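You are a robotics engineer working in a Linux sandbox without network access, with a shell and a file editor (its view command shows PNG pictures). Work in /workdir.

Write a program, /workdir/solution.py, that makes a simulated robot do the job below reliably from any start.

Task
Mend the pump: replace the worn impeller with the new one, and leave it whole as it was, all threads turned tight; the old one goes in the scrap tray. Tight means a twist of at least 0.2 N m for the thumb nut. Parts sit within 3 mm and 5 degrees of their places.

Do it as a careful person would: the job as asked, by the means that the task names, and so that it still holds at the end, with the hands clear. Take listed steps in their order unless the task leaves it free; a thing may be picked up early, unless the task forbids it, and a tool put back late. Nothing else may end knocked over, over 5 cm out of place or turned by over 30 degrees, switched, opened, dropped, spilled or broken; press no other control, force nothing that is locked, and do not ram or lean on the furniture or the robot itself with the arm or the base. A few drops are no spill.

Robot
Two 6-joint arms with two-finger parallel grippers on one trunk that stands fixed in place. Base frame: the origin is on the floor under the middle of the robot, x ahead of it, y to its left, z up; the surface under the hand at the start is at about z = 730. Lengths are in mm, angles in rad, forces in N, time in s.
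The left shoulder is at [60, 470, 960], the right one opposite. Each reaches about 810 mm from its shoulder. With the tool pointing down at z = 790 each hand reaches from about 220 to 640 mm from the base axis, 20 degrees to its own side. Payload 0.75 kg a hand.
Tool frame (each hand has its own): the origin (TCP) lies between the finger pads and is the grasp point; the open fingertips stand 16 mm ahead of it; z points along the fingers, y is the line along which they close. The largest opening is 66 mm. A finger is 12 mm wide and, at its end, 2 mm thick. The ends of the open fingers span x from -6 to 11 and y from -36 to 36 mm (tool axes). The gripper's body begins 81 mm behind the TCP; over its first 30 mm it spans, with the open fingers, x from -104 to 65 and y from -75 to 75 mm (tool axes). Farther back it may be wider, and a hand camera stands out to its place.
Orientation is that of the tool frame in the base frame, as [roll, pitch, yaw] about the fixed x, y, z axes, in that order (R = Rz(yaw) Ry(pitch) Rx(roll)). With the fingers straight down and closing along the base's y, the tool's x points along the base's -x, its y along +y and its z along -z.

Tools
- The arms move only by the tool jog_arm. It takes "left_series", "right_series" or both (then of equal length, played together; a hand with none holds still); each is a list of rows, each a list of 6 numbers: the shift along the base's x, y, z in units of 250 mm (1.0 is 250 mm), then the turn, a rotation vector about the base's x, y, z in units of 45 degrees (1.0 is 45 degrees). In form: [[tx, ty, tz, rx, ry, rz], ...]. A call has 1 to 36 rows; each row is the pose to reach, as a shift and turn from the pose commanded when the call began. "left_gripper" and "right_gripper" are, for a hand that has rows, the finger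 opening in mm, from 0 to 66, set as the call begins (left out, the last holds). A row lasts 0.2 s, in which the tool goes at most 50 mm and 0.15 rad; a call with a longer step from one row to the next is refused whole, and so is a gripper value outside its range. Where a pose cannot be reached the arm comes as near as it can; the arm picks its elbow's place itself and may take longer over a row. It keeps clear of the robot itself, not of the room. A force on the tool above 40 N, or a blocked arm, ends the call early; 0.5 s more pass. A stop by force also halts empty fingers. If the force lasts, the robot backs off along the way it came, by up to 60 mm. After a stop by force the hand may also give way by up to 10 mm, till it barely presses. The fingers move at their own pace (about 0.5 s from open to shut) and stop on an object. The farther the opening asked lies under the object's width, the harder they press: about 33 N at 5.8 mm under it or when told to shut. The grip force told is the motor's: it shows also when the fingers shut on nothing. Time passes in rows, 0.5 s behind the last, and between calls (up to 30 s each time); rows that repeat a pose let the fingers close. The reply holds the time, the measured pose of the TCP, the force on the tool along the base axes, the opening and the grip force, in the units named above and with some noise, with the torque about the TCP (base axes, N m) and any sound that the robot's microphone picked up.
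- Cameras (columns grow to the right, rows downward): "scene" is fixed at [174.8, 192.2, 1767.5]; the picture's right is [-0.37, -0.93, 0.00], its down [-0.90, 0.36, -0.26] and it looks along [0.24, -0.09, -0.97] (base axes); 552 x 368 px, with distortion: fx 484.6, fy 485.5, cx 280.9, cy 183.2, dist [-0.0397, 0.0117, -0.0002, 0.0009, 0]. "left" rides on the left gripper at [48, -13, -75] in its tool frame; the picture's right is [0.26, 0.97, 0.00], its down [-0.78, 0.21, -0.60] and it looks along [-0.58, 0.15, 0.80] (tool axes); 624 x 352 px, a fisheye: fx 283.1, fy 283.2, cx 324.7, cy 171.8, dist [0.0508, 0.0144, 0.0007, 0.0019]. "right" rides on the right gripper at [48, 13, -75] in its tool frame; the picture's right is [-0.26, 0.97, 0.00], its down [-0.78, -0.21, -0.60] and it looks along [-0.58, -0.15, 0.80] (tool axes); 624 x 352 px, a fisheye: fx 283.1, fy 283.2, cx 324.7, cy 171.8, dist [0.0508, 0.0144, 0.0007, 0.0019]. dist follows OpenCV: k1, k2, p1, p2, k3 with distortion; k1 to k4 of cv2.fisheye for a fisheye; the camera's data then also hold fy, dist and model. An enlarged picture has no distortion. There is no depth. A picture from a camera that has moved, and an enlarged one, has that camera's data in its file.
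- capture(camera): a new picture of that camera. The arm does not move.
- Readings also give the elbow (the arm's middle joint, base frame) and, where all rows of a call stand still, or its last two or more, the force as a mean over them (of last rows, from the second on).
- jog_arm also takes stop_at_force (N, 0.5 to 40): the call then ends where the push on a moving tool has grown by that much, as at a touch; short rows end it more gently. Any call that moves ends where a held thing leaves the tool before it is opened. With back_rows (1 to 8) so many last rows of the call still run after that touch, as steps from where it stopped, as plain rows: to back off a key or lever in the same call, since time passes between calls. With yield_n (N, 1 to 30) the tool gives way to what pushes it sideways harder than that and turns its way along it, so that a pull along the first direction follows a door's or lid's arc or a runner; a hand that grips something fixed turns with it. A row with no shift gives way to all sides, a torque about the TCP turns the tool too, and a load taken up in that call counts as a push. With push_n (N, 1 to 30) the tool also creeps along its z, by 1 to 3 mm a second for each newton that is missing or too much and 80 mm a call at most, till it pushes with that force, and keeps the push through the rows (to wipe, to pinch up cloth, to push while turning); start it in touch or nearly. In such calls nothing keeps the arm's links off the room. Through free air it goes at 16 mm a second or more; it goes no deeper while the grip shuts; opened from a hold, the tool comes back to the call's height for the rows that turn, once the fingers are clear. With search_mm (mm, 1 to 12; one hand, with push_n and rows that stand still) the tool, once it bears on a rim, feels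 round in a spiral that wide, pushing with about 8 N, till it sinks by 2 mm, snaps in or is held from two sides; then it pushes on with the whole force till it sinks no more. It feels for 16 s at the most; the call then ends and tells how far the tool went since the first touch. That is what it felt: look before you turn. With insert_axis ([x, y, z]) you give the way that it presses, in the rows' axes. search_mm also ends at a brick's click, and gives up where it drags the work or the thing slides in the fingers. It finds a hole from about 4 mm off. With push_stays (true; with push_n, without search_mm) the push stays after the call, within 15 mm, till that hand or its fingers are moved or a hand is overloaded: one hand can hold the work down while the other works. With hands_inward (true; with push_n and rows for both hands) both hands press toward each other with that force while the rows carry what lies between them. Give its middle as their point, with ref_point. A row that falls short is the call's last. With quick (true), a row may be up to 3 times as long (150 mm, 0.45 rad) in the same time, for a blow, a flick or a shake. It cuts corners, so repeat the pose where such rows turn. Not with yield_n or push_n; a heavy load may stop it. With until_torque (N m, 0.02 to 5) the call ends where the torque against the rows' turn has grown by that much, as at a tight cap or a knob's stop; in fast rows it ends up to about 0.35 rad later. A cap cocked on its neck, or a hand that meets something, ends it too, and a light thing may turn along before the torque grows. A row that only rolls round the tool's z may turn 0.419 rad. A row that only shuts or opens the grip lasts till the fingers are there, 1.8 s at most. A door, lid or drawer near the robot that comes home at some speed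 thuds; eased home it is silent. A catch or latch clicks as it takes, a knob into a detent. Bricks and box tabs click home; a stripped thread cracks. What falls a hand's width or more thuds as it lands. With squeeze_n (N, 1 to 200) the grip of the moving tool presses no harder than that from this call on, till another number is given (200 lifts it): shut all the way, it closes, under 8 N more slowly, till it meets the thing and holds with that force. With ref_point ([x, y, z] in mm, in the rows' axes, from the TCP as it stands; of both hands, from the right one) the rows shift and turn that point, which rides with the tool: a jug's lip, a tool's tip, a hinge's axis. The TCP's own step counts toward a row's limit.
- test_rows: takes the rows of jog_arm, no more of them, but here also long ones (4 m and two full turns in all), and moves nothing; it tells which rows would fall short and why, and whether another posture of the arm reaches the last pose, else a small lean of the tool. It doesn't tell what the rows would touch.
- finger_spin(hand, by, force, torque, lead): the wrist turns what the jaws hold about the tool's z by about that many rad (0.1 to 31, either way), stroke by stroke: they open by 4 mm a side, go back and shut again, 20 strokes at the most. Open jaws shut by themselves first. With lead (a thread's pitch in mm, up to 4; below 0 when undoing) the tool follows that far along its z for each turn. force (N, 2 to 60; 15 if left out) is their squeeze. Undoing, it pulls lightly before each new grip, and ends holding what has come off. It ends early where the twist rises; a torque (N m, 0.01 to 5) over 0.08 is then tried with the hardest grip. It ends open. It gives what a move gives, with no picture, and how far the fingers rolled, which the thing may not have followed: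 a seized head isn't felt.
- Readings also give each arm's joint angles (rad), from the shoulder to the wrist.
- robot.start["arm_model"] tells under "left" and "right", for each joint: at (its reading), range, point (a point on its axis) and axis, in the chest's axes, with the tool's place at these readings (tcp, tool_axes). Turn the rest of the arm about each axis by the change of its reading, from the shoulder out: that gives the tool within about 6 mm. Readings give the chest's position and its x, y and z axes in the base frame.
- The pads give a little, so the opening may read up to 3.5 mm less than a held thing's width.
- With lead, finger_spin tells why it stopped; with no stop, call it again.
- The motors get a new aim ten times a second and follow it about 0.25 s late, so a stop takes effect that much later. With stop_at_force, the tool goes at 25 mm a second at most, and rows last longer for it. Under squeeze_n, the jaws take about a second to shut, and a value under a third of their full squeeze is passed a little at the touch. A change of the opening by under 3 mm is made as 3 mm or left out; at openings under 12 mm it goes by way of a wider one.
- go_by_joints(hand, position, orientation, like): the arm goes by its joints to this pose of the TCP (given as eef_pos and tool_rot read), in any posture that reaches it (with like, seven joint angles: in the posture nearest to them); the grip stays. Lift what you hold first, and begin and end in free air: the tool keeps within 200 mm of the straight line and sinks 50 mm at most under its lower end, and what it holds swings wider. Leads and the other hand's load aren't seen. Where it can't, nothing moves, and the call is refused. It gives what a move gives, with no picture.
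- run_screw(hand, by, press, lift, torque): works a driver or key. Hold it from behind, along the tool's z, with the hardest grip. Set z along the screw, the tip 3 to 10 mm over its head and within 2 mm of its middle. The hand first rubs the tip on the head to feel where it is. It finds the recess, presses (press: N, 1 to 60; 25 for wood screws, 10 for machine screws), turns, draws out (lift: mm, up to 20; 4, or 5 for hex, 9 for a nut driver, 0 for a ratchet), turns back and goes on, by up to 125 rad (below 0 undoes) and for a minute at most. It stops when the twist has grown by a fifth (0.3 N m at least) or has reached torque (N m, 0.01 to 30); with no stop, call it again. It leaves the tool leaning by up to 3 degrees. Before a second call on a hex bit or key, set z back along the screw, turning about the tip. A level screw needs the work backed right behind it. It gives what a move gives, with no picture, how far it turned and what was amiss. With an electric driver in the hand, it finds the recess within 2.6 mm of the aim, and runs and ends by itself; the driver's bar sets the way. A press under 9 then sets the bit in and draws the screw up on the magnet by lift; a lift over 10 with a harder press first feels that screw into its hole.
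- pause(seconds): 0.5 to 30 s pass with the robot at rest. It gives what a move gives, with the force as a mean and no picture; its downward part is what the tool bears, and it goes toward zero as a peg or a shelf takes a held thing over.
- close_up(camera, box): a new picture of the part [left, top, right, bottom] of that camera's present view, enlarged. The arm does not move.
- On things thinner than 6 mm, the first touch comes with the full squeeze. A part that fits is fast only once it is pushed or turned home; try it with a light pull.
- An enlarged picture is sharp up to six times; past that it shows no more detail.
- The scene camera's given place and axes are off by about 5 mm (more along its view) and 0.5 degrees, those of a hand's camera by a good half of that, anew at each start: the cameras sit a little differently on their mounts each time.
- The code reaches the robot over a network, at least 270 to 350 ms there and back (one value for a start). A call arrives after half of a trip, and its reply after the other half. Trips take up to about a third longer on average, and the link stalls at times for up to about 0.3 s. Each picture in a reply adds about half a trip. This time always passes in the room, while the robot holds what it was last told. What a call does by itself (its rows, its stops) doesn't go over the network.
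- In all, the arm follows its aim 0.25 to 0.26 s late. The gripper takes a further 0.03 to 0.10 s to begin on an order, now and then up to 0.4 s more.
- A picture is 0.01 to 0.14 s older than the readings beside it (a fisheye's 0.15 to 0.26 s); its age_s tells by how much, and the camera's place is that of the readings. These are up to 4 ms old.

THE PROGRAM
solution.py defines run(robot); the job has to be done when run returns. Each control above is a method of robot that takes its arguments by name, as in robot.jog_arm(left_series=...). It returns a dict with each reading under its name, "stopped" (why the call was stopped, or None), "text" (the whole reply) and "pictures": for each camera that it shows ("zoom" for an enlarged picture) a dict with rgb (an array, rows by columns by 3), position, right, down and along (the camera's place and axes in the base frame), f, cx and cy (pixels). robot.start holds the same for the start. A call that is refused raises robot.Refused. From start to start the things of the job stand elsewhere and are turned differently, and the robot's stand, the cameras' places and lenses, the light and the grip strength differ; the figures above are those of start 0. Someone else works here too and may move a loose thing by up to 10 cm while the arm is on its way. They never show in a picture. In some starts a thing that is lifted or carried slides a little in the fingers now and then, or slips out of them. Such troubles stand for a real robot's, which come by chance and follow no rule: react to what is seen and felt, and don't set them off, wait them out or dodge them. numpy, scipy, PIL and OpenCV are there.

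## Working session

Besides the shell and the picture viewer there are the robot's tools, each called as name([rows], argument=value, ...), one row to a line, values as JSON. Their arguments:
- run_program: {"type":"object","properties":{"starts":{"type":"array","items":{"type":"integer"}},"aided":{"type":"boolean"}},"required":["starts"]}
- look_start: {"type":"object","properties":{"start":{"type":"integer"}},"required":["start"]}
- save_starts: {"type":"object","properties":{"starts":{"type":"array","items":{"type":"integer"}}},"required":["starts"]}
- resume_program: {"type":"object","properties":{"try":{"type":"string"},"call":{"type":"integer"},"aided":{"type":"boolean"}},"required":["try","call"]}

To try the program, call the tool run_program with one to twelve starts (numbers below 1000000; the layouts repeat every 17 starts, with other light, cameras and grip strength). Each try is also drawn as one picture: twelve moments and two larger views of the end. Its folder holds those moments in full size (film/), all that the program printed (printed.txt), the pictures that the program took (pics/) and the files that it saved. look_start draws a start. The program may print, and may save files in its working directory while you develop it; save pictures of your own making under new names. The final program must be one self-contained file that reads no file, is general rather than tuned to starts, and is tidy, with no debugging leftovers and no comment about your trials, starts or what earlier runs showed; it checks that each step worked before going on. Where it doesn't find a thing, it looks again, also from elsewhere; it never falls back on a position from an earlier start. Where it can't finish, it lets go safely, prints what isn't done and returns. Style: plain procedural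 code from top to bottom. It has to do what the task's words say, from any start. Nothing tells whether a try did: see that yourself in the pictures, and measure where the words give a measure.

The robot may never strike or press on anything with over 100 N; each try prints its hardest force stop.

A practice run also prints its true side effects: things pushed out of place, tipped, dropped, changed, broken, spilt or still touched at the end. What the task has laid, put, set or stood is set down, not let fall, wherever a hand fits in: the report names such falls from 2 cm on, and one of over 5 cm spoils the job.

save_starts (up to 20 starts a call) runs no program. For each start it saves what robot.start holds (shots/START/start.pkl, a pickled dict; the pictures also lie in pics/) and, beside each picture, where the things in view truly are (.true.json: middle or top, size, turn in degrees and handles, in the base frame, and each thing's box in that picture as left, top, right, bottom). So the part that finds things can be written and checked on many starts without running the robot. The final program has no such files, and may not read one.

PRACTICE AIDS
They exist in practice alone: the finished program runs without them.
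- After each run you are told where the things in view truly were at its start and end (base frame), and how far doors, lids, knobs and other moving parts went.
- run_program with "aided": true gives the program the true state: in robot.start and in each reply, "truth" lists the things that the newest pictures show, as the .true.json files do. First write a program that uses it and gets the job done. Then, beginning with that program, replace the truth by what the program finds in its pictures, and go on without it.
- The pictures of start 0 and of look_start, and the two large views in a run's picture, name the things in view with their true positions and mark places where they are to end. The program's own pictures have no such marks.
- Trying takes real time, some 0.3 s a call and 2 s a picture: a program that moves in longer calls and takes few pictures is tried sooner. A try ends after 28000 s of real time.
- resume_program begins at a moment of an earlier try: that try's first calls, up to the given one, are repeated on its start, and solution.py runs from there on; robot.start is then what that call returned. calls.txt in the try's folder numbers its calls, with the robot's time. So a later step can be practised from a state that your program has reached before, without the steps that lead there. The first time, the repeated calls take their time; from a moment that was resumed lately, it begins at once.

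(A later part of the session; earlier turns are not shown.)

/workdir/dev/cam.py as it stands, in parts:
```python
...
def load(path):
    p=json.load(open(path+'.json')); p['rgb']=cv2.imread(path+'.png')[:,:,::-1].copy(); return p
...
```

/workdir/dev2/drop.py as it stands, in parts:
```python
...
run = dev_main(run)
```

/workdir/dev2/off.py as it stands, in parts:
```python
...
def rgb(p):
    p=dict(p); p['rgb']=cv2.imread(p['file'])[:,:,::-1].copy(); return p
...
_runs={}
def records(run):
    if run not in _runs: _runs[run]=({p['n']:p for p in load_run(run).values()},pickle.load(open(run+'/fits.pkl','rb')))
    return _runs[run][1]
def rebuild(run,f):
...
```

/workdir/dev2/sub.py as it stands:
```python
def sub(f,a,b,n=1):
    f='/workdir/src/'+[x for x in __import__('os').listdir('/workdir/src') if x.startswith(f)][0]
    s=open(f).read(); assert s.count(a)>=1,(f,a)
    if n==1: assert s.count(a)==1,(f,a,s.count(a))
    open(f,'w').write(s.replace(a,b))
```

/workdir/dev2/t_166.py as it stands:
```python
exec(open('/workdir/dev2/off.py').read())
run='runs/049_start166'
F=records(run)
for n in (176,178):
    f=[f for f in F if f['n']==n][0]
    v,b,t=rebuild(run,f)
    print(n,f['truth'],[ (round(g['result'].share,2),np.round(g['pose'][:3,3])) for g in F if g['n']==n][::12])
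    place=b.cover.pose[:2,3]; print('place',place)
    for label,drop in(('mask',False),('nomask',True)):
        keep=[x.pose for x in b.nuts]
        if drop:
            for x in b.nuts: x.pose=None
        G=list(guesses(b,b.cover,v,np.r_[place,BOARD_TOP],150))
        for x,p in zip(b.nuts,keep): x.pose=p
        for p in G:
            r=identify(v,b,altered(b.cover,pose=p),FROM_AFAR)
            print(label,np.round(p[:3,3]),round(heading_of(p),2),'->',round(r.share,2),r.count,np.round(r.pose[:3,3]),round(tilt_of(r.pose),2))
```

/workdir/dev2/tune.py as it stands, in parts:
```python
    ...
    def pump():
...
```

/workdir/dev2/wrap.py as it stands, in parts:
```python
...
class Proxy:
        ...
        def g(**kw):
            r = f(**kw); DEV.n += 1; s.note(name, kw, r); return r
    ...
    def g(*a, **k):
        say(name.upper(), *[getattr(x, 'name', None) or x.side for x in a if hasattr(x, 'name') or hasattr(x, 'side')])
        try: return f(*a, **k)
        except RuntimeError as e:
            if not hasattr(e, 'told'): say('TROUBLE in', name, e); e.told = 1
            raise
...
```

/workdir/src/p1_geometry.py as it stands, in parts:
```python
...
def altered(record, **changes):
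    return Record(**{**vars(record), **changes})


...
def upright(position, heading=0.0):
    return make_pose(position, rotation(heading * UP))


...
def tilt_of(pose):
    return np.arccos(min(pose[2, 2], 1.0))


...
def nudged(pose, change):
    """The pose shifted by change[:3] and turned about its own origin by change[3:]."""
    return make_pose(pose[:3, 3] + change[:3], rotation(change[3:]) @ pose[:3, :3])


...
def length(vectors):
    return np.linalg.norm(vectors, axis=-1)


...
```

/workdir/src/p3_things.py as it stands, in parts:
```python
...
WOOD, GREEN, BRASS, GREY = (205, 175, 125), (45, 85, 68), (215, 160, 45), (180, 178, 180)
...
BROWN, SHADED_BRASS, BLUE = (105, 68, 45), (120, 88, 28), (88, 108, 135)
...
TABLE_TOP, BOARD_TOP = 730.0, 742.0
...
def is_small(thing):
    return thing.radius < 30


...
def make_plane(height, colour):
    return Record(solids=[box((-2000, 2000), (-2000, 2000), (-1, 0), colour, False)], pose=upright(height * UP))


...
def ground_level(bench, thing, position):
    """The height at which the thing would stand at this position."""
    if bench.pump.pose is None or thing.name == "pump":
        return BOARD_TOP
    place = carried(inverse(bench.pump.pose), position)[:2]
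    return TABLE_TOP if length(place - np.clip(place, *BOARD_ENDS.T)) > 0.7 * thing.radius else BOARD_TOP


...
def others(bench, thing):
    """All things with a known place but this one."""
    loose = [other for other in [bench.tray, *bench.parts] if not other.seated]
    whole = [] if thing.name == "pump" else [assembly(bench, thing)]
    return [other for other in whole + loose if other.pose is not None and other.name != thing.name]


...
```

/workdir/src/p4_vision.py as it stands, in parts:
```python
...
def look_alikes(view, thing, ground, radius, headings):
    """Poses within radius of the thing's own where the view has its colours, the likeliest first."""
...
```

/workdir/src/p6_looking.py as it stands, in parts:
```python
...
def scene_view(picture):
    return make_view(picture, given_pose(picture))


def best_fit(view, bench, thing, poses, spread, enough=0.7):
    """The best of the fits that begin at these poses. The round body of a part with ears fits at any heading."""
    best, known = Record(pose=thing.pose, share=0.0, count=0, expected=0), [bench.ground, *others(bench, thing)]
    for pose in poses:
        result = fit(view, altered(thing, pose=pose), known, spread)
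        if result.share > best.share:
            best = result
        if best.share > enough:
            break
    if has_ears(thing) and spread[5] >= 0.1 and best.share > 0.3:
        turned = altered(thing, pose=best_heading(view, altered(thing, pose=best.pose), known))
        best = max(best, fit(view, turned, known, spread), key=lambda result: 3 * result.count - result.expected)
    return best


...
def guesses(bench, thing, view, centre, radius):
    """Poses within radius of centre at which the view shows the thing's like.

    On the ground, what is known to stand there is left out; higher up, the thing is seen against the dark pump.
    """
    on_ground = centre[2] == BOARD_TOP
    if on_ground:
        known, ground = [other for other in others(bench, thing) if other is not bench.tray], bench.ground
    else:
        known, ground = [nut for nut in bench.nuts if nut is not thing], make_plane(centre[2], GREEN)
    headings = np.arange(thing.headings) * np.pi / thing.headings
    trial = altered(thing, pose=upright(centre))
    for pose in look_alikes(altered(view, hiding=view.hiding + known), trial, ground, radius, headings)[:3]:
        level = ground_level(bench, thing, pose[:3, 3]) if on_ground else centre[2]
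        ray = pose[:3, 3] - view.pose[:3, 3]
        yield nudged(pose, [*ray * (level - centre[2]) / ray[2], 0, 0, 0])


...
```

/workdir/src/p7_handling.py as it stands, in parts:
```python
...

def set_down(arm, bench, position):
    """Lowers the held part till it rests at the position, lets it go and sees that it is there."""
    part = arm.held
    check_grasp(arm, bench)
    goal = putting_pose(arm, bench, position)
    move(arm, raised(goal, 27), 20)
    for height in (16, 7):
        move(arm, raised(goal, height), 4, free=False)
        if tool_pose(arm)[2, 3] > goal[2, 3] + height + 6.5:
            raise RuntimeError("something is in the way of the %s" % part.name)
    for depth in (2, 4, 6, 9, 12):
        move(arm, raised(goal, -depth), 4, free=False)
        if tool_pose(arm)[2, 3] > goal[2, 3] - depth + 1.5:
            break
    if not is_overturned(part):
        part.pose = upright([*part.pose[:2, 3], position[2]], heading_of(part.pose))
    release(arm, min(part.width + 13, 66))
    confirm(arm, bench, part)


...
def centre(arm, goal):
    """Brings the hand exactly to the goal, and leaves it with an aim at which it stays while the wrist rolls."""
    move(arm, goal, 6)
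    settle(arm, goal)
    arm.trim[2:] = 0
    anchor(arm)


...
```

View /workdir/v.png

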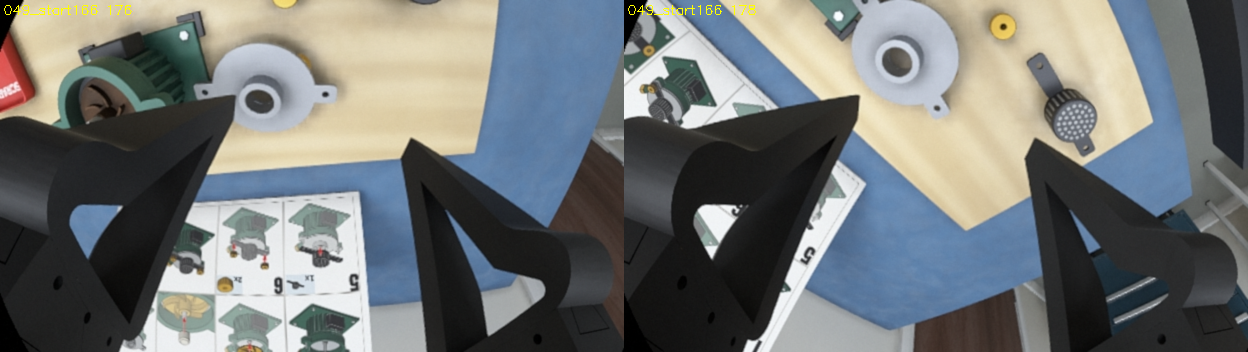

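```bash
cd /workdir; python3 - <<'EOF'
exec(open('dev2/sub.py').read())
sub('p6','''    On the ground, what is known to stand there is left out; higher up, the thing is seen against the dark pump.
    """
    on_ground = centre[2] == BOARD_TOP
    if on_ground:
        known, ground = [other for other in others(bench, thing) if other is not bench.tray], bench.ground
    else:
        known, ground = [nut for nut in bench.nuts if nut is not thing], make_plane(centre[2], GREEN)
    headings = np.arange(thing.headings) * np.pi / thing.headings
    trial = altered(thing, pose=upright(centre))
    for pose in look_alikes(altered(view, hiding=view.hiding + known), trial, ground, radius, headings)[:3]:
        level = ground_level(bench, thing, pose[:3, 3]) if on_ground else centre[2]
        ray = pose[:3, 3] - view.pose[:3, 3]
        yield nudged(pose, [*ray * (level - centre[2]) / ray[2], 0, 0, 0])
''','''    On the board or table, what is known to stand there is left out; higher up, the dark pump is behind the thing.
    """
    on_ground = centre[2] == BOARD_TOP
    if on_ground:
        known, colours = [other for other in others(bench, thing) if other is not bench.tray], [WOOD, BLUE]
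    else:
        known, colours = [nut for nut in bench.nuts if nut is not thing], [GREEN]
    headings = np.arange(thing.headings) * np.pi / thing.headings
    trial, view = altered(thing, pose=upright(centre)), altered(view, hiding=view.hiding + known)
    for colour in colours:
        for pose in look_alikes(view, trial, make_plane(centre[2], colour), radius, headings)[:3]:
            level = ground_level(bench, thing, pose[:3, 3]) if on_ground else centre[2]
            ray = pose[:3, 3] - view.pose[:3, 3]
            yield nudged(pose, [*ray * (level - centre[2]) / ray[2], 0, 0, 0])
''')
sub('p6','''        if result.share > best.share:
            best = result
''','''        if result.share > best.share and (is_small(thing) or tilt_of(result.pose) < 0.8):
            best = result
''')
EOF
time python3 dev2/t_166.py | grep -v nomask; ls shots | tr '\n' ' '; ls shots/0 shots/0/pics; grep -l "shots" dev2/*.py
```

```text
176 [(458.0, 271.0, 765.0, -98.0, 12)] [(0.0, array([443., 120., 840.])), (0.0, array([443., 119., 840.])), (np.float64(0.0), array([588., 444., 743.])), (np.float64(0.12), array([569., 438., 742.])), (np.float64(0.04), array([597., 442., 742.]))]
place [478.44 310.76]
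mask [474. 258. 742.] 2.88 -> 0.82 174 [470. 261. 750.] 0.19
mask [474. 258. 742.] 0.0 -> 0.83 175 [470. 261. 750.] 0.19
mask [474. 258. 742.] 1.83 -> 0.82 173 [470. 261. 750.] 0.19
mask [536. 320. 742.] 0.26 -> 0.09 22 [530. 322. 742.] 0.0
mask [539. 320. 742.] 0.0 -> 0.09 24 [524. 312. 740.] 0.0
mask [539. 320. 742.] 0.26 -> 0.09 23 [526. 321. 741.] 0.0
178 [(458.0, 271.0, 765.0, -98.0, 12)] [(0.0, array([443., 120., 840.])), (0.0, array([443., 119., 840.])), (np.float64(0.05), array([601., 444., 743.])), (np.float64(0.29), array([600., 442., 742.])), (np.float64(0.01), array([601., 442., 742.])), (np.float64(0.59), array([585., 445., 741.]))]
place [478.44 310.76]
mask [474. 262. 742.] 2.88 -> 0.83 172 [470. 262. 750.] 0.19
mask [474. 262. 742.] 0.0 -> 0.84 174 [470. 262. 751.] 0.19
mask [474. 262. 742.] 0.26 -> 0.84 173 [470. 262. 751.] 0.19
mask [539. 455. 742.] 0.52 -> 0.06 15 [525. 458. 742.] 0.0
mask [539. 460. 742.] 2.36 -> 0.06 16 [526. 459. 741.] 0.0
mask [539. 460. 742.] 2.62 -> 0.06 15 [526. 459. 741.] 0.0
0 1 10 11 12 13 14 15 16 2 3 4 5 6 7 8 9 shots/0:
pics
start.pkl

shots/0/pics:
000_left.json
000_left.png
000_left.true.json
000_right.json
000_right.png
000_right.true.json
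000_scene.json
000_scene.png
000_scene.true.json
dev2/off.py
dev2/t1.py
dev2/t2.py
dev2/t3.py
dev2/t4.py
dev2/t7.py
real	0m56.582s
user	0m56.296s
sys	0m0.284s
```

```bash
cd /workdir; cat > dev2/t_sv.py <<'EOF'
exec(open('/workdir/dev2/off.py').read())
import itertools
from multiprocessing import Pool
def job(run):
    F=records(run); P=_runs[run][0]; out=[]
    for name in('pump','scrap tray','new impeller'):
        f=[f for f in F if f['name']==name][0]
        v,b,t=rebuild(run,f)
        n=max(k for k in P if k<f['n'] and P[k]['camera']=='scene' and 'dist' in P[k])
        view=scene_view(rgb(P[n]))
        good=max([g for g in F if g['name']==name and P[g['n']]['camera']=='scene' and g['n']<25],key=lambda g:g['result'].share*(g['result'].count>40))
        G=list(itertools.islice(guesses(b,t,view,np.array([430,50,BOARD_TOP]),420),3))
        out.append('%s %s'%(name[:4],[int(length((p-good['result'].pose)[:2,3])) for p in G]))
    return run[-12:]+' '+' | '.join(out)
if __name__=='__main__':
    for r in Pool(2).imap(job,sorted(glob.glob('runs/04[89]_*'))): print(r)
EOF
time python3 dev2/t_sv.py
```

```text
048_start152 pump [5, 5, 5] | scra [6, 6, 6] | new  [1, 8, 4]
048_start153 pump [5, 5, 26] | scra [4, 4, 4] | new  [1, 1]
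048_start154 pump [4, 7, 7] | scra [4, 4, 4] | new  [1, 21, 1]
048_start155 pump [5, 8, 16] | scra [4, 4, 9] | new  [3, 17, 6]
048_start156 pump [6, 8, 6] | scra [2, 2, 2] | new  [1, 2, 5]
048_start157 pump [4, 4, 4] | scra [4, 4, 6] | new  [3, 3]
048_start158 pump [6, 8, 12] | scra [6, 6, 6] | new  [1, 16, 1]
048_start159 pump [3, 3, 8] | scra [4, 4, 4] | new  [1, 1]
048_start160 pump [3, 5, 3] | scra [5, 5, 12] | new  [3, 3]
048_start161 pump [12, 19, 19] | scra [3, 8, 10] | new  [3, 817, 3]
048_start162 pump [3, 9, 9] | scra [14, 14, 19] | new  [2, 2]
048_start163 pump [4, 4, 4] | scra [5, 7, 7] | new  [1, 1]
049_start164 pump [2, 9, 7] | scra [3, 3, 9] | new  [3, 3]
049_start165 pump [4, 285, 12] | scra [3, 5, 3] | new  [1, 1]
049_start166 pump [1, 1, 7] | scra [1, 6, 6] | new  [2, 1, 2]
049_start167 pump [6, 6, 11] | scra [1, 1, 1] | new  [0, 2]
049_start168 pump [6, 1, 1] | scra [5, 7, 11] | new  [1, 1]
049_start169 pump [2, 4, 4] | scra [2, 7, 7] | new  [2, 2]
049_start170 pump [5, 5, 5] | scra [4, 9, 9] | new  [0, 0]
049_start171 pump [4, 8, 9] | scra [5, 5, 13] | new  [1, 7, 1]
049_start172 pump [9, 9, 4] | scra [6, 6, 7] | new  [2, 24, 3]
049_start173 pump [2, 2, 2] | scra [1, 1, 1] | new  [2, 6, 10]
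049_start174 pump [3, 3, 4] | scra [3, 8, 8] | new  [1, 1]
049_start175 pump [4, 4, 4] | scra [2, 7, 7] | new  [1, 19, 1]
real	1m42.887s
user	3m19.705s
sys	0m4.217s
```

```bash
cd /workdir; cat src/p*.py > solution.py; awk 'length>120' solution.py | wc -l; python3 -m pyflakes solution.py 2>&1 | head; python3 -c "import ast;ast.parse(open('solution.py').read())"
```

```text
0
python3.13: No module named pyflakes
```

run_program(starts=[2001,2002,2003,2004,2005,2006,2007,2008,2009,2010,2011,2012])

```text
start 2001: the program ran to its end; ended at 748 s after 307 calls; force stops 0; side effects: impeller worn was dropped, not set down; picture: runs/050_start2001/film.png
truly, at the start (base frame, mm): new impeller middle [415.0, 36.0, 753.0], turned 177.0 degrees; pump cover middle [429.0, 180.0, 852.0], turned -90.0 degrees; inlet strainer middle [429.0, 180.0, 863.0], turned -90.0 degrees; thumb nut middle [429.0, 246.0, 858.0], turned -90.0 degrees; thumb nut middle [429.0, 114.0, 858.0], turned -90.0 degrees; scrap tray top [430.0, -117.0, 746.0], turned 40.0 degrees; scrap tray middle [430.0, -117.0, 754.0], turned 40.0 degrees; coolant pump middle [436.0, 180.0, 802.0], turned -90.0 degrees; pump board middle [409.0, 180.0, 742.0], turned -90.0 degrees
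truly, at the end (base frame, mm): new impeller middle [417.0, 33.0, 753.0], turned -180.0 degrees; pump cover middle [480.0, 483.0, 754.0], turned -90.0 degrees; inlet strainer middle [346.0, 483.0, 759.0], turned -90.0 degrees; hub cap middle [500.0, 358.0, 749.0], turned -55.0 degrees; thumb nut middle [428.0, 358.0, 750.0], turned 171.0 degrees; thumb nut middle [360.0, 358.0, 750.0], turned -146.0 degrees; worn impeller middle [340.0, 57.0, 753.0], turned 1.0 degrees; scrap tray top [430.0, -117.0, 746.0], turned 40.0 degrees
Trouble: the worn impeller slipped out of the fingers.
Trouble: the left arm fell short: out of reach.
Trouble: the left arm fell short: out of reach.
Trouble: the left arm fell short: out of reach.
Trouble: the left arm fell short: out of reach.
Trouble: the worn impeller is not where it was.
Trouble: the left arm fell short: out of reach.
Trouble: the worn impeller is not to be found.
Not done: lay the worn impeller in the scrap tray; fit the new impeller; press on the hub cap; fit the cover; fit the strainer; tighten the right thumb nut; tighten the left thumb nut.

start 2002: the program ran to its end; ended at 1275 s after 567 calls; force stops 0; side effects: none; picture: runs/050_start2002/film.png
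truly, at the start (base frame, mm): new impeller middle [485.0, -155.0, 753.0], turned -34.0 degrees; pump cover middle [429.0, 130.0, 852.0], turned -90.0 degrees; inlet strainer middle [429.0, 130.0, 863.0], turned -90.0 degrees; thumb nut middle [429.0, 196.0, 858.0], turned -90.0 degrees; thumb nut middle [429.0, 64.0, 858.0], turned -90.0 degrees; scrap tray top [339.0, -140.0, 746.0], turned -90.0 degrees; coolant pump middle [436.0, 130.0, 802.0], turned -90.0 degrees; scrap tray middle [339.0, -140.0, 754.0], turned -90.0 degrees; pump board middle [409.0, 130.0, 742.0], turned -90.0 degrees; leaflet middle [721.0, 159.0, 863.0], turned -90.0 degrees
truly, at the end (base frame, mm): pump cover middle [430.0, 129.0, 852.0], turned -90.0 degrees; inlet strainer middle [430.0, 130.0, 863.0], turned -90.0 degrees; thumb nut middle [430.0, 196.0, 858.0], turned 88.0 degrees; thumb nut middle [429.0, 64.0, 858.0], turned 31.0 degrees; worn impeller middle [340.0, -140.0, 757.0], turned -105.0 degrees; scrap tray top [339.0, -140.0, 746.0], turned -90.0 degrees
The pump is mended.

start 2003: the program ran to its end; ended at 1221 s after 563 calls; force stops 0; side effects: none; picture: runs/050_start2003/film.png
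truly, at the start (base frame, mm): new impeller middle [371.0, -63.0, 753.0], turned -10.0 degrees; pump cover middle [379.0, 80.0, 852.0], turned -90.0 degrees; inlet strainer middle [379.0, 80.0, 863.0], turned -90.0 degrees; thumb nut middle [379.0, 146.0, 858.0], turned -90.0 degrees; thumb nut middle [379.0, 14.0, 858.0], turned -90.0 degrees; scrap tray top [384.0, -207.0, 746.0], turned -71.0 degrees; coolant pump middle [386.0, 80.0, 802.0], turned -90.0 degrees; pump board middle [359.0, 80.0, 742.0], turned -90.0 degrees; scrap tray middle [384.0, -207.0, 754.0], turned -71.0 degrees; leaflet middle [682.0, 72.0, 863.0], turned -96.0 degrees
truly, at the end (base frame, mm): pump cover middle [380.0, 80.0, 852.0], turned -90.0 degrees; inlet strainer middle [380.0, 79.0, 863.0], turned -90.0 degrees; thumb nut middle [380.0, 145.0, 858.0], turned 85.0 degrees; thumb nut middle [380.0, 13.0, 858.0], turned 87.0 degrees; worn impeller middle [385.0, -205.0, 757.0], turned 172.0 degrees; scrap tray top [385.0, -207.0, 746.0], turned -71.0 degrees
The pump is mended.

start 2004: the program ran to its end; ended at 1243 s after 564 calls; force stops 0; side effects: none; picture: runs/050_start2004/film.png
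truly, at the start (base frame, mm): new impeller middle [477.0, -29.0, 753.0], turned -11.0 degrees; pump cover middle [429.0, 130.0, 852.0], turned -90.0 degrees; inlet strainer middle [429.0, 130.0, 863.0], turned -90.0 degrees; thumb nut middle [429.0, 196.0, 858.0], turned -90.0 degrees; thumb nut middle [429.0, 64.0, 858.0], turned -90.0 degrees; scrap tray top [339.0, -140.0, 746.0], turned -90.0 degrees; scrap tray middle [339.0, -140.0, 754.0], turned -90.0 degrees; coolant pump middle [436.0, 130.0, 802.0], turned -90.0 degrees; pump board middle [409.0, 130.0, 742.0], turned -90.0 degrees
truly, at the end (base frame, mm): pump cover middle [431.0, 128.0, 852.0], turned -90.0 degrees; inlet strainer middle [431.0, 128.0, 863.0], turned -90.0 degrees; thumb nut middle [430.0, 195.0, 858.0], turned 106.0 degrees; thumb nut middle [430.0, 63.0, 858.0], turned 147.0 degrees; worn impeller middle [340.0, -139.0, 757.0], turned -155.0 degrees; scrap tray top [339.0, -140.0, 746.0], turned -90.0 degrees
Trouble: the right thumb nut is not where it was.
The pump is mended.

start 2005: the program ran to its end; ended at 1305 s after 577 calls; force stops 0; side effects: none; picture: runs/050_start2005/film.png
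truly, at the start (base frame, mm): new impeller middle [523.0, -236.0, 753.0], turned 24.0 degrees; pump cover middle [429.0, 80.0, 852.0], turned -90.0 degrees; inlet strainer middle [429.0, 80.0, 863.0], turned -90.0 degrees; thumb nut middle [429.0, 146.0, 858.0], turned -90.0 degrees; thumb nut middle [429.0, 14.0, 858.0], turned -90.0 degrees; scrap tray top [339.0, -190.0, 746.0], turned -90.0 degrees; coolant pump middle [436.0, 80.0, 802.0], turned -90.0 degrees; pump board middle [409.0, 80.0, 742.0], turned -90.0 degrees; scrap tray middle [339.0, -190.0, 754.0], turned -90.0 degrees
truly, at the end (base frame, mm): pump cover middle [431.0, 78.0, 852.0], turned -90.0 degrees; inlet strainer middle [431.0, 78.0, 863.0], turned -90.0 degrees; thumb nut middle [430.0, 145.0, 858.0], turned 144.0 degrees; thumb nut middle [430.0, 13.0, 858.0], turned 144.0 degrees; worn impeller middle [340.0, -189.0, 757.0], turned -102.0 degrees; scrap tray top [339.0, -190.0, 746.0], turned -90.0 degrees
Trouble: the hub cap is not where it was.
The pump is mended.

start 2006: the program ran to its end; ended at 1296 s after 573 calls; force stops 0; side effects: none; picture: runs/050_start2006/film.png
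truly, at the start (base frame, mm): new impeller middle [466.0, 67.0, 753.0], turned -152.0 degrees; pump cover middle [429.0, 230.0, 852.0], turned -90.0 degrees; inlet strainer middle [429.0, 230.0, 863.0], turned -90.0 degrees; thumb nut middle [429.0, 296.0, 858.0], turned -90.0 degrees; thumb nut middle [429.0, 164.0, 858.0], turned -90.0 degrees; scrap tray top [339.0, -40.0, 746.0], turned -90.0 degrees; scrap tray middle [339.0, -40.0, 754.0], turned -90.0 degrees; coolant pump middle [436.0, 230.0, 802.0], turned -90.0 degrees; pump board middle [409.0, 230.0, 742.0], turned -90.0 degrees; leaflet middle [736.0, 255.0, 863.0], turned -80.0 degrees
truly, at the end (base frame, mm): pump cover middle [431.0, 229.0, 852.0], turned -90.0 degrees; inlet strainer middle [431.0, 229.0, 863.0], turned -90.0 degrees; thumb nut middle [430.0, 296.0, 858.0], turned 116.0 degrees; thumb nut middle [430.0, 164.0, 858.0], turned 6.0 degrees; worn impeller middle [339.0, -42.0, 757.0], turned -119.0 degrees; scrap tray top [339.0, -40.0, 746.0], turned -90.0 degrees; coolant pump middle [437.0, 230.0, 802.0], turned -90.0 degrees
Trouble: the right thumb nut slipped out of the fingers.
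Trouble: the left thumb nut slipped out of the fingers.
The pump is mended.

start 2007: the program ran to its end; ended at 1216 s after 576 calls; force stops 0; side effects: none; picture: runs/050_start2007/film.png
truly, at the start (base frame, mm): new impeller middle [470.0, -142.0, 753.0], turned 120.0 degrees; pump cover middle [429.0, 130.0, 852.0], turned -90.0 degrees; inlet strainer middle [429.0, 130.0, 863.0], turned -90.0 degrees; thumb nut middle [429.0, 196.0, 858.0], turned -90.0 degrees; thumb nut middle [429.0, 64.0, 858.0], turned -90.0 degrees; scrap tray top [339.0, -140.0, 746.0], turned -90.0 degrees; scrap tray middle [339.0, -140.0, 754.0], turned -90.0 degrees; coolant pump middle [436.0, 130.0, 802.0], turned -90.0 degrees; pump board middle [409.0, 130.0, 742.0], turned -90.0 degrees
truly, at the end (base frame, mm): pump cover middle [430.0, 128.0, 852.0], turned -91.0 degrees; inlet strainer middle [431.0, 128.0, 863.0], turned -90.0 degrees; thumb nut middle [430.0, 195.0, 858.0], turned 172.0 degrees; thumb nut middle [429.0, 63.0, 858.0], turned 134.0 degrees; worn impeller middle [339.0, -139.0, 757.0], turned -107.0 degrees; scrap tray top [339.0, -140.0, 746.0], turned -90.0 degrees
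Trouble: the left thumb nut slipped out of the fingers.
The pump is mended.

start 2008: the program ran to its end; ended at 1576 s after 743 calls; force stops 0; side effects: none; picture: runs/050_start2008/film.png
truly, at the start (base frame, mm): new impeller middle [617.0, -195.0, 753.0], turned 136.0 degrees; pump cover middle [529.0, 130.0, 852.0], turned -90.0 degrees; inlet strainer middle [529.0, 130.0, 863.0], turned -90.0 degrees; thumb nut middle [529.0, 196.0, 858.0], turned -90.0 degrees; thumb nut middle [529.0, 64.0, 858.0], turned -90.0 degrees; scrap tray top [439.0, -140.0, 746.0], turned -90.0 degrees; coolant pump middle [536.0, 130.0, 802.0], turned -90.0 degrees; pump board middle [509.0, 130.0, 742.0], turned -90.0 degrees; scrap tray middle [439.0, -140.0, 754.0], turned -90.0 degrees
truly, at the end (base frame, mm): pump cover middle [529.0, 129.0, 852.0], turned -90.0 degrees; inlet strainer middle [530.0, 129.0, 863.0], turned -90.0 degrees; thumb nut middle [529.0, 196.0, 858.0], turned 49.0 degrees; thumb nut middle [528.0, 64.0, 858.0], turned 85.0 degrees; worn impeller middle [439.0, -138.0, 757.0], turned -126.0 degrees; scrap tray top [439.0, -140.0, 746.0], turned -90.0 degrees
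The pump is mended.

start 2009: the program ran to its end; ended at 1235 s after 552 calls; force stops 0; side effects: none; picture: runs/050_start2009/film.png
truly, at the start (base frame, mm): new impeller middle [624.0, -146.0, 752.0], turned -8.0 degrees; pump cover middle [479.0, 130.0, 852.0], turned -90.0 degrees; inlet strainer middle [479.0, 130.0, 863.0], turned -90.0 degrees; thumb nut middle [479.0, 196.0, 858.0], turned -90.0 degrees; thumb nut middle [479.0, 64.0, 858.0], turned -90.0 degrees; scrap tray top [480.0, -37.0, 746.0], turned 93.0 degrees; coolant pump middle [486.0, 130.0, 802.0], turned -90.0 degrees; pump board middle [459.0, 130.0, 742.0], turned -90.0 degrees; scrap tray middle [480.0, -37.0, 754.0], turned 93.0 degrees
truly, at the end (base frame, mm): pump cover middle [481.0, 129.0, 852.0], turned -90.0 degrees; inlet strainer middle [481.0, 129.0, 863.0], turned -90.0 degrees; thumb nut middle [480.0, 196.0, 858.0], turned 79.0 degrees; thumb nut middle [480.0, 64.0, 858.0], turned 77.0 degrees; worn impeller middle [481.0, -38.0, 757.0], turned -144.0 degrees; scrap tray top [481.0, -37.0, 746.0], turned 93.0 degrees
The pump is mended.

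start 2010: the program ran to its end; ended at 1201 s after 535 calls; force stops 0; side effects: none; picture: runs/050_start2010/film.png
truly, at the start (base frame, mm): new impeller middle [446.0, -21.0, 753.0], turned -179.0 degrees; pump cover middle [429.0, 130.0, 852.0], turned -90.0 degrees; inlet strainer middle [429.0, 130.0, 863.0], turned -90.0 degrees; thumb nut middle [429.0, 196.0, 858.0], turned -90.0 degrees; thumb nut middle [429.0, 64.0, 858.0], turned -90.0 degrees; scrap tray top [339.0, -140.0, 746.0], turned -90.0 degrees; scrap tray middle [339.0, -140.0, 754.0], turned -90.0 degrees; coolant pump middle [436.0, 130.0, 802.0], turned -90.0 degrees; pump board middle [409.0, 130.0, 742.0], turned -90.0 degrees
truly, at the end (base frame, mm): pump cover middle [430.0, 129.0, 852.0], turned -91.0 degrees; inlet strainer middle [430.0, 129.0, 863.0], turned -91.0 degrees; thumb nut middle [430.0, 196.0, 858.0], turned 86.0 degrees; thumb nut middle [429.0, 64.0, 858.0], turned 134.0 degrees; worn impeller middle [340.0, -139.0, 757.0], turned -165.0 degrees; scrap tray top [339.0, -140.0, 746.0], turned -90.0 degrees
Trouble: the strainer slipped out of the fingers.
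Trouble: the worn impeller slipped out of the fingers.
Trouble: the new impeller is not where it was.
The pump is mended.

start 2011: the program ran to its end; ended at 1239 s after 557 calls; force stops 0; side effects: none; picture: runs/050_start2011/film.png
truly, at the start (base frame, mm): new impeller middle [538.0, -184.0, 753.0], turned 43.0 degrees; pump cover middle [429.0, 130.0, 852.0], turned -90.0 degrees; inlet strainer middle [429.0, 130.0, 863.0], turned -90.0 degrees; thumb nut middle [429.0, 196.0, 858.0], turned -90.0 degrees; thumb nut middle [429.0, 64.0, 858.0], turned -90.0 degrees; scrap tray top [339.0, -140.0, 746.0], turned -90.0 degrees; scrap tray middle [339.0, -140.0, 754.0], turned -90.0 degrees; coolant pump middle [436.0, 130.0, 802.0], turned -90.0 degrees; pump board middle [409.0, 130.0, 742.0], turned -90.0 degrees
truly, at the end (base frame, mm): pump cover middle [430.0, 130.0, 852.0], turned -90.0 degrees; inlet strainer middle [430.0, 130.0, 863.0], turned -90.0 degrees; thumb nut middle [429.0, 196.0, 858.0], turned 166.0 degrees; thumb nut middle [429.0, 64.0, 858.0], turned 131.0 degrees; worn impeller middle [340.0, -140.0, 757.0], turned -155.0 degrees; scrap tray top [339.0, -140.0, 746.0], turned -90.0 degrees
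The pump is mended.

start 2012: the program ran to its end; ended at 1283 s after 576 calls; force stops 0; side effects: none; picture: runs/050_start2012/film.png
truly, at the start (base frame, mm): new impeller middle [474.0, -146.0, 753.0], turned 95.0 degrees; pump cover middle [429.0, 130.0, 852.0], turned -90.0 degrees; inlet strainer middle [429.0, 130.0, 863.0], turned -90.0 degrees; thumb nut middle [429.0, 196.0, 858.0], turned -90.0 degrees; thumb nut middle [429.0, 64.0, 858.0], turned -90.0 degrees; scrap tray top [339.0, -140.0, 746.0], turned -90.0 degrees; coolant pump middle [436.0, 130.0, 802.0], turned -90.0 degrees; scrap tray middle [339.0, -140.0, 754.0], turned -90.0 degrees; pump board middle [409.0, 130.0, 742.0], turned -90.0 degrees; leaflet middle [707.0, 215.0, 863.0], turned -87.0 degrees
truly, at the end (base frame, mm): pump cover middle [430.0, 131.0, 852.0], turned -90.0 degrees; inlet strainer middle [430.0, 130.0, 863.0], turned -90.0 degrees; thumb nut middle [429.0, 197.0, 858.0], turned 151.0 degrees; thumb nut middle [429.0, 65.0, 858.0], turned -63.0 degrees; worn impeller middle [340.0, -139.0, 757.0], turned -130.0 degrees; scrap tray top [339.0, -140.0, 746.0], turned -90.0 degrees
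The pump is mended.
```

```bash
cd /workdir; cp solution.py final_050.py; ls runs/050_start2001 runs/050_start2001/pics | head -120 | tr '\n' ' '; echo; grep -n "" runs/050_start2001/calls.txt | sed -n 150,310p | cut -c1-230
```

```text
runs/050_start2001: calls.txt film film.png pics printed.txt solution.py  runs/050_start2001/pics: 000_left.json 000_left.png 000_right.json 000_right.png 000_scene.json 000_scene.png 007_scene.json 007_scene.png 008_zoom.json 008_zoom.png 009_scene.json 009_scene.png 010_zoom.json 010_zoom.png 011_scene.json 011_scene.png 012_zoom.json 012_zoom.png 015_left.json 015_left.png 018_left.json 018_left.png 021_left.json 021_left.png 024_left.json 024_left.png 028_left.json 028_left.png 072_left.json 072_left.png 083_zoom.json 083_zoom.png 092_zoom.json 092_zoom.png 097_left.json 097_left.png 136_left.json 136_left.png 146_zoom.json 146_zoom.png 155_zoom.json 155_zoom.png 158_left.json 158_left.png 169_left.json 169_left.png 178_left.json 178_left.png 183_left.json 183_left.png 191_left.json 191_left.png 200_left.json 200_left.png 205_left.json 205_left.png 217_zoom.json 217_zoom.png 225_zoom.json 225_zoom.png 229_left.json 229_left.png 240_left.json 240_left.png 243_left.json 243_left.png 245_left.json 245_left.png 247_scene.json 247_scene.png 248_zoom.json 248_zoom.png 249_zoom.json 249_zoom.png 250_zoom.json 250_zoom.png 251_zoom.json 251_zoom.png 254_scene.json 254_scene.png 255_zoom.json 255_zoom.png 256_zoom.json 256_zoom.png 257_zoom.json 257_zoom.png 258_zoom.json 258_zoom.png 262_left.json 262_left.png 264_left.json 264_left.png 266_left.json 266_left.png 298_left.json 298_left.png 309_left.json 309_left.png 311_left.json 311_left.png 313_left.json 313_left.png 317_scene.json 317_scene.png 318_zoom.json 318_zoom.png 319_zoom.json 319_zoom.png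 320_zoom.json 320_zoom.png 321_zoom.json 
150:150 355.1 s jog_arm
151:151 356.8 s jog_arm
152:152 359.6 s jog_arm
153:153 361.0 s jog_arm
154:154 364.8 s jog_arm
155:155 367.3 s jog_arm
156:156 367.6 s capture
157:157 370.6 s jog_arm
158:158 372.6 s jog_arm
159:159 374.4 s jog_arm
160:160 376.4 s jog_arm
161:161 378.0 s jog_arm
162:162 379.9 s jog_arm
163:163 381.9 s jog_arm
164:164 382.1 s capture
165:165 386.3 s jog_arm
166:166 389.7 s jog_arm
167:167 391.1 s jog_arm
168:168 391.4 s capture
169:169 393.7 s jog_arm
170:170 395.5 s jog_arm
171:171 396.9 s jog_arm
172:172 398.3 s jog_arm
173:173 399.7 s jog_arm
174:174 401.3 s jog_arm
175:175 403.5 s jog_arm
176:176 405.5 s jog_arm
177:177 408.4 s jog_arm
178:178 410.9 s jog_arm
179:179 411.1 s close_up
180:180 412.8 s jog_arm
181:181 414.8 s jog_arm
182:182 416.6 s jog_arm
183:183 418.4 s jog_arm
184:184 420.0 s jog_arm
185:185 421.8 s jog_arm
186:186 423.8 s jog_arm
187:187 424.1 s close_up
188:188 426.9 s jog_arm
189:189 429.7 s jog_arm
190:190 431.1 s jog_arm
191:191 431.4 s capture
192:192 433.7 s jog_arm
193:193 435.5 s jog_arm
194:194 437.1 s jog_arm
195:195 440.1 s jog_arm
196:196 442.2 s jog_arm
197:197 444.2 s jog_arm
198:198 445.2 s go_by_joints
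199:199 446.8 s jog_arm
200:200 449.1 s jog_arm
201:201 449.3 s capture
202:202 458.6 s jog_arm
203:203 458.8 s capture
204:204 469.8 s jog_arm
205:205 470.1 s capture
206:206 480.1 s jog_arm
207:207 480.4 s capture
208:208 482.6 s close_up
209:209 483.7 s close_up
210:210 484.7 s close_up
211:211 487.6 s close_up
212:212 491.8 s jog_arm
213:213 495.2 s jog_arm
214:214 495.5 s capture
215:215 497.7 s close_up
216:216 498.8 s close_up
217:217 499.9 s close_up
218:218 502.6 s close_up
219:219 506.8 s jog_arm
220:220 510.2 s jog_arm
221:221 512.8 s jog_arm
222:222 513.1 s capture
223:223 516.6 s jog_arm
224:224 516.9 s capture
225:225 520.3 s jog_arm
226:226 520.6 s capture
227:227 525.9 s jog_arm
228:228 533.1 s jog_arm
229:229 535.5 s jog_arm
230:230 538.8 s jog_arm
231:231 539.8 s go_by_joints
232:232 541.2 s jog_arm
233:233 545.2 s jog_arm
234:234 547.8 s jog_arm
235:235 551.9 s jog_arm
236:236 555.7 s jog_arm
237:237 556.7 s go_by_joints
238:238 558.1 s jog_arm
239:239 561.7 s jog_arm
240:240 565.3 s jog_arm
241:241 569.6 s jog_arm
242:242 573.6 s jog_arm
243:243 574.6 s go_by_joints
244:244 576.0 s jog_arm
245:245 579.0 s jog_arm
246:246 582.2 s jog_arm
247:247 586.5 s jog_arm
248:248 590.8 s jog_arm
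249:249 591.8 s go_by_joints
250:250 593.2 s jog_arm
251:251 595.8 s jog_arm
252:252 599.6 s jog_arm
253:253 604.2 s jog_arm
254:254 609.0 s jog_arm
255:255 609.3 s capture
256:256 611.5 s jog_arm
257:257 612.7 s jog_arm
258:258 613.7 s go_by_joints
259:259 615.1 s jog_arm
260:260 618.1 s jog_arm
261:261 621.7 s jog_arm
262:262 623.3 s jog_arm
263:263 630.1 s jog_arm
264:264 631.1 s jog_arm
265:265 631.4 s capture
266:266 637.0 s jog_arm
267:267 637.3 s capture
268:268 645.7 s jog_arm
269:269 646.0 s capture
270:270 655.0 s jog_arm
271:271 656.4 s jog_arm
272:272 656.7 s capture
273:273 659.0 s close_up
274:274 660.0 s close_up
275:275 661.1 s close_up
276:276 664.1 s close_up
277:277 668.2 s jog_arm
278:278 671.7 s jog_arm
279:279 672.0 s capture
280:280 674.2 s close_up
281:281 675.3 s close_up
282:282 676.4 s close_up
283:283 679.2 s close_up
284:284 683.4 s jog_arm
285:285 686.8 s jog_arm
286:286 689.4 s jog_arm
287:287 689.7 s capture
288:288 693.3 s jog_arm
289:289 693.5 s capture
290:290 696.9 s jog_arm
291:291 697.2 s capture
292:292 702.3 s jog_arm
293:293 702.6 s capture
294:294 707.1 s jog_arm
295:295 707.4 s capture
296:296 716.3 s jog_arm
297:297 718.9 s jog_arm
298:298 719.2 s capture
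299:299 722.8 s jog_arm
300:300 723.0 s capture
301:301 726.4 s jog_arm
302:302 726.7 s capture
303:303 730.9 s jog_arm
304:304 731.2 s capture
305:305 738.9 s jog_arm
306:306 739.1 s capture
307:307 747.8 s jog_arm
```

View /workdir/runs/050_start2001/film.png

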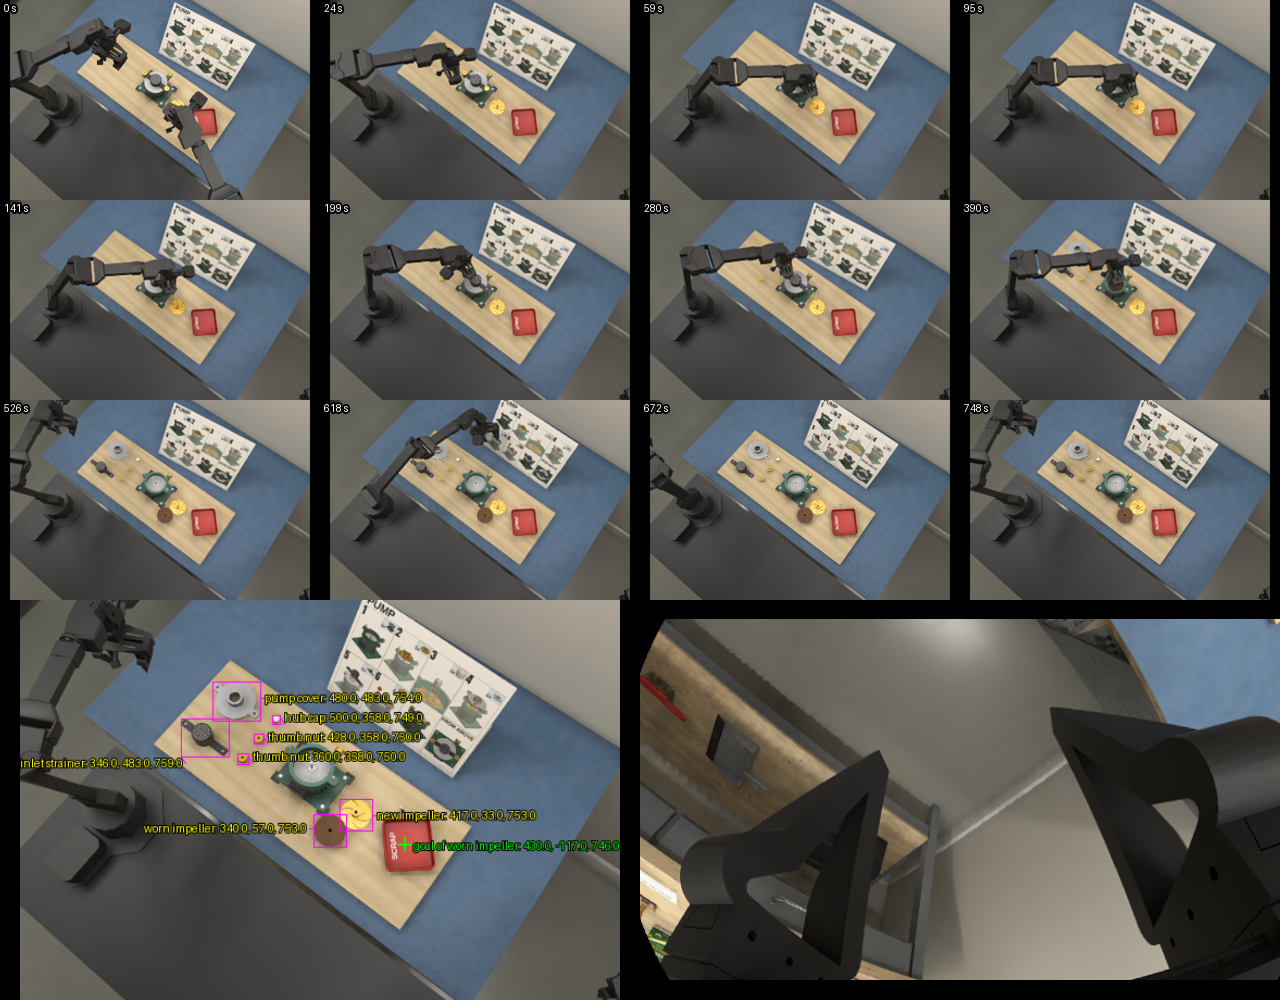

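```bash
cd /workdir; ls runs/050_start2001/pics/*.png | xargs -n1 basename | tail -n +29 | tr '\n' ' '; python3 - <<'EOF'
import cv2,numpy as np,glob,json,os
fs=[f for f in sorted(glob.glob('runs/050_start2001/pics/*.png')) if int(os.path.basename(f)[:3])>=229]
fs=fs[:24]
ims=[]
for f in fs:
    im=cv2.imread(f); s=min(312/im.shape[1],200/im.shape[0]); im=cv2.resize(im,None,fx=s,fy=s,interpolation=cv2.INTER_AREA)
    o=np.zeros((200,312,3),np.uint8); o[:im.shape[0],:im.shape[1]]=im; cv2.putText(o,os.path.basename(f),(2,12),0,.45,(0,255,255),1); ims.append(o)
    j=json.load(open(f[:-3]+'json'))
    if 'left' in f: print(f[-12:],np.round(j['position']),np.round(j['along'],2))
cv2.imwrite('v.png',np.vstack([np.hstack(ims[k:k+4]) for k in range(0,24,4)]))
EOF
```

```text
217_zoom.png 225_zoom.png 229_left.png 240_left.png 243_left.png 245_left.png 247_scene.png 248_zoom.png 249_zoom.png 250_zoom.png 251_zoom.png 254_scene.png 255_zoom.png 256_zoom.png 257_zoom.png 258_zoom.png 262_left.png 264_left.png 266_left.png 298_left.png 309_left.png 311_left.png 313_left.png 317_scene.png 318_zoom.png 319_zoom.png 320_zoom.png 321_zoom.png 324_scene.png 325_zoom.png 326_zoom.png 327_zoom.png 328_zoom.png 332_left.png 334_left.png 336_left.png 338_left.png 340_left.png 344_right.png 346_right.png 348_right.png 350_right.png 352_right.png 229_left.png [384. 193. 966.] [ 0.58 -0.23 -0.78]
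240_left.png [ 280.  178. 1035.] [ 0.52 -0.34 -0.78]
243_left.png [ 247.   78. 1031.] [ 0.64  0.22 -0.74]
245_left.png [ 380.  206. 1040.] [-0.01 -0.54 -0.84]
262_left.png [ 272.  463. 1040.] [ 0.6   0.19 -0.78]
264_left.png [ 410.  420. 1035.] [ 0.61  0.13 -0.78]
266_left.png [ 416.  268. 1037.] [ 0.62 -0.1  -0.78]
298_left.png [697. 310. 849.] [-0.39 -0.63 -0.67]
309_left.png [ 599.  256. 1004.] [ 0.88 -0.12 -0.46]
311_left.png [ 614.  160. 1012.] [ 0.77  0.34 -0.53]
313_left.png [ 659.  332. 1012.] [ 0.64 -0.59 -0.48]
```

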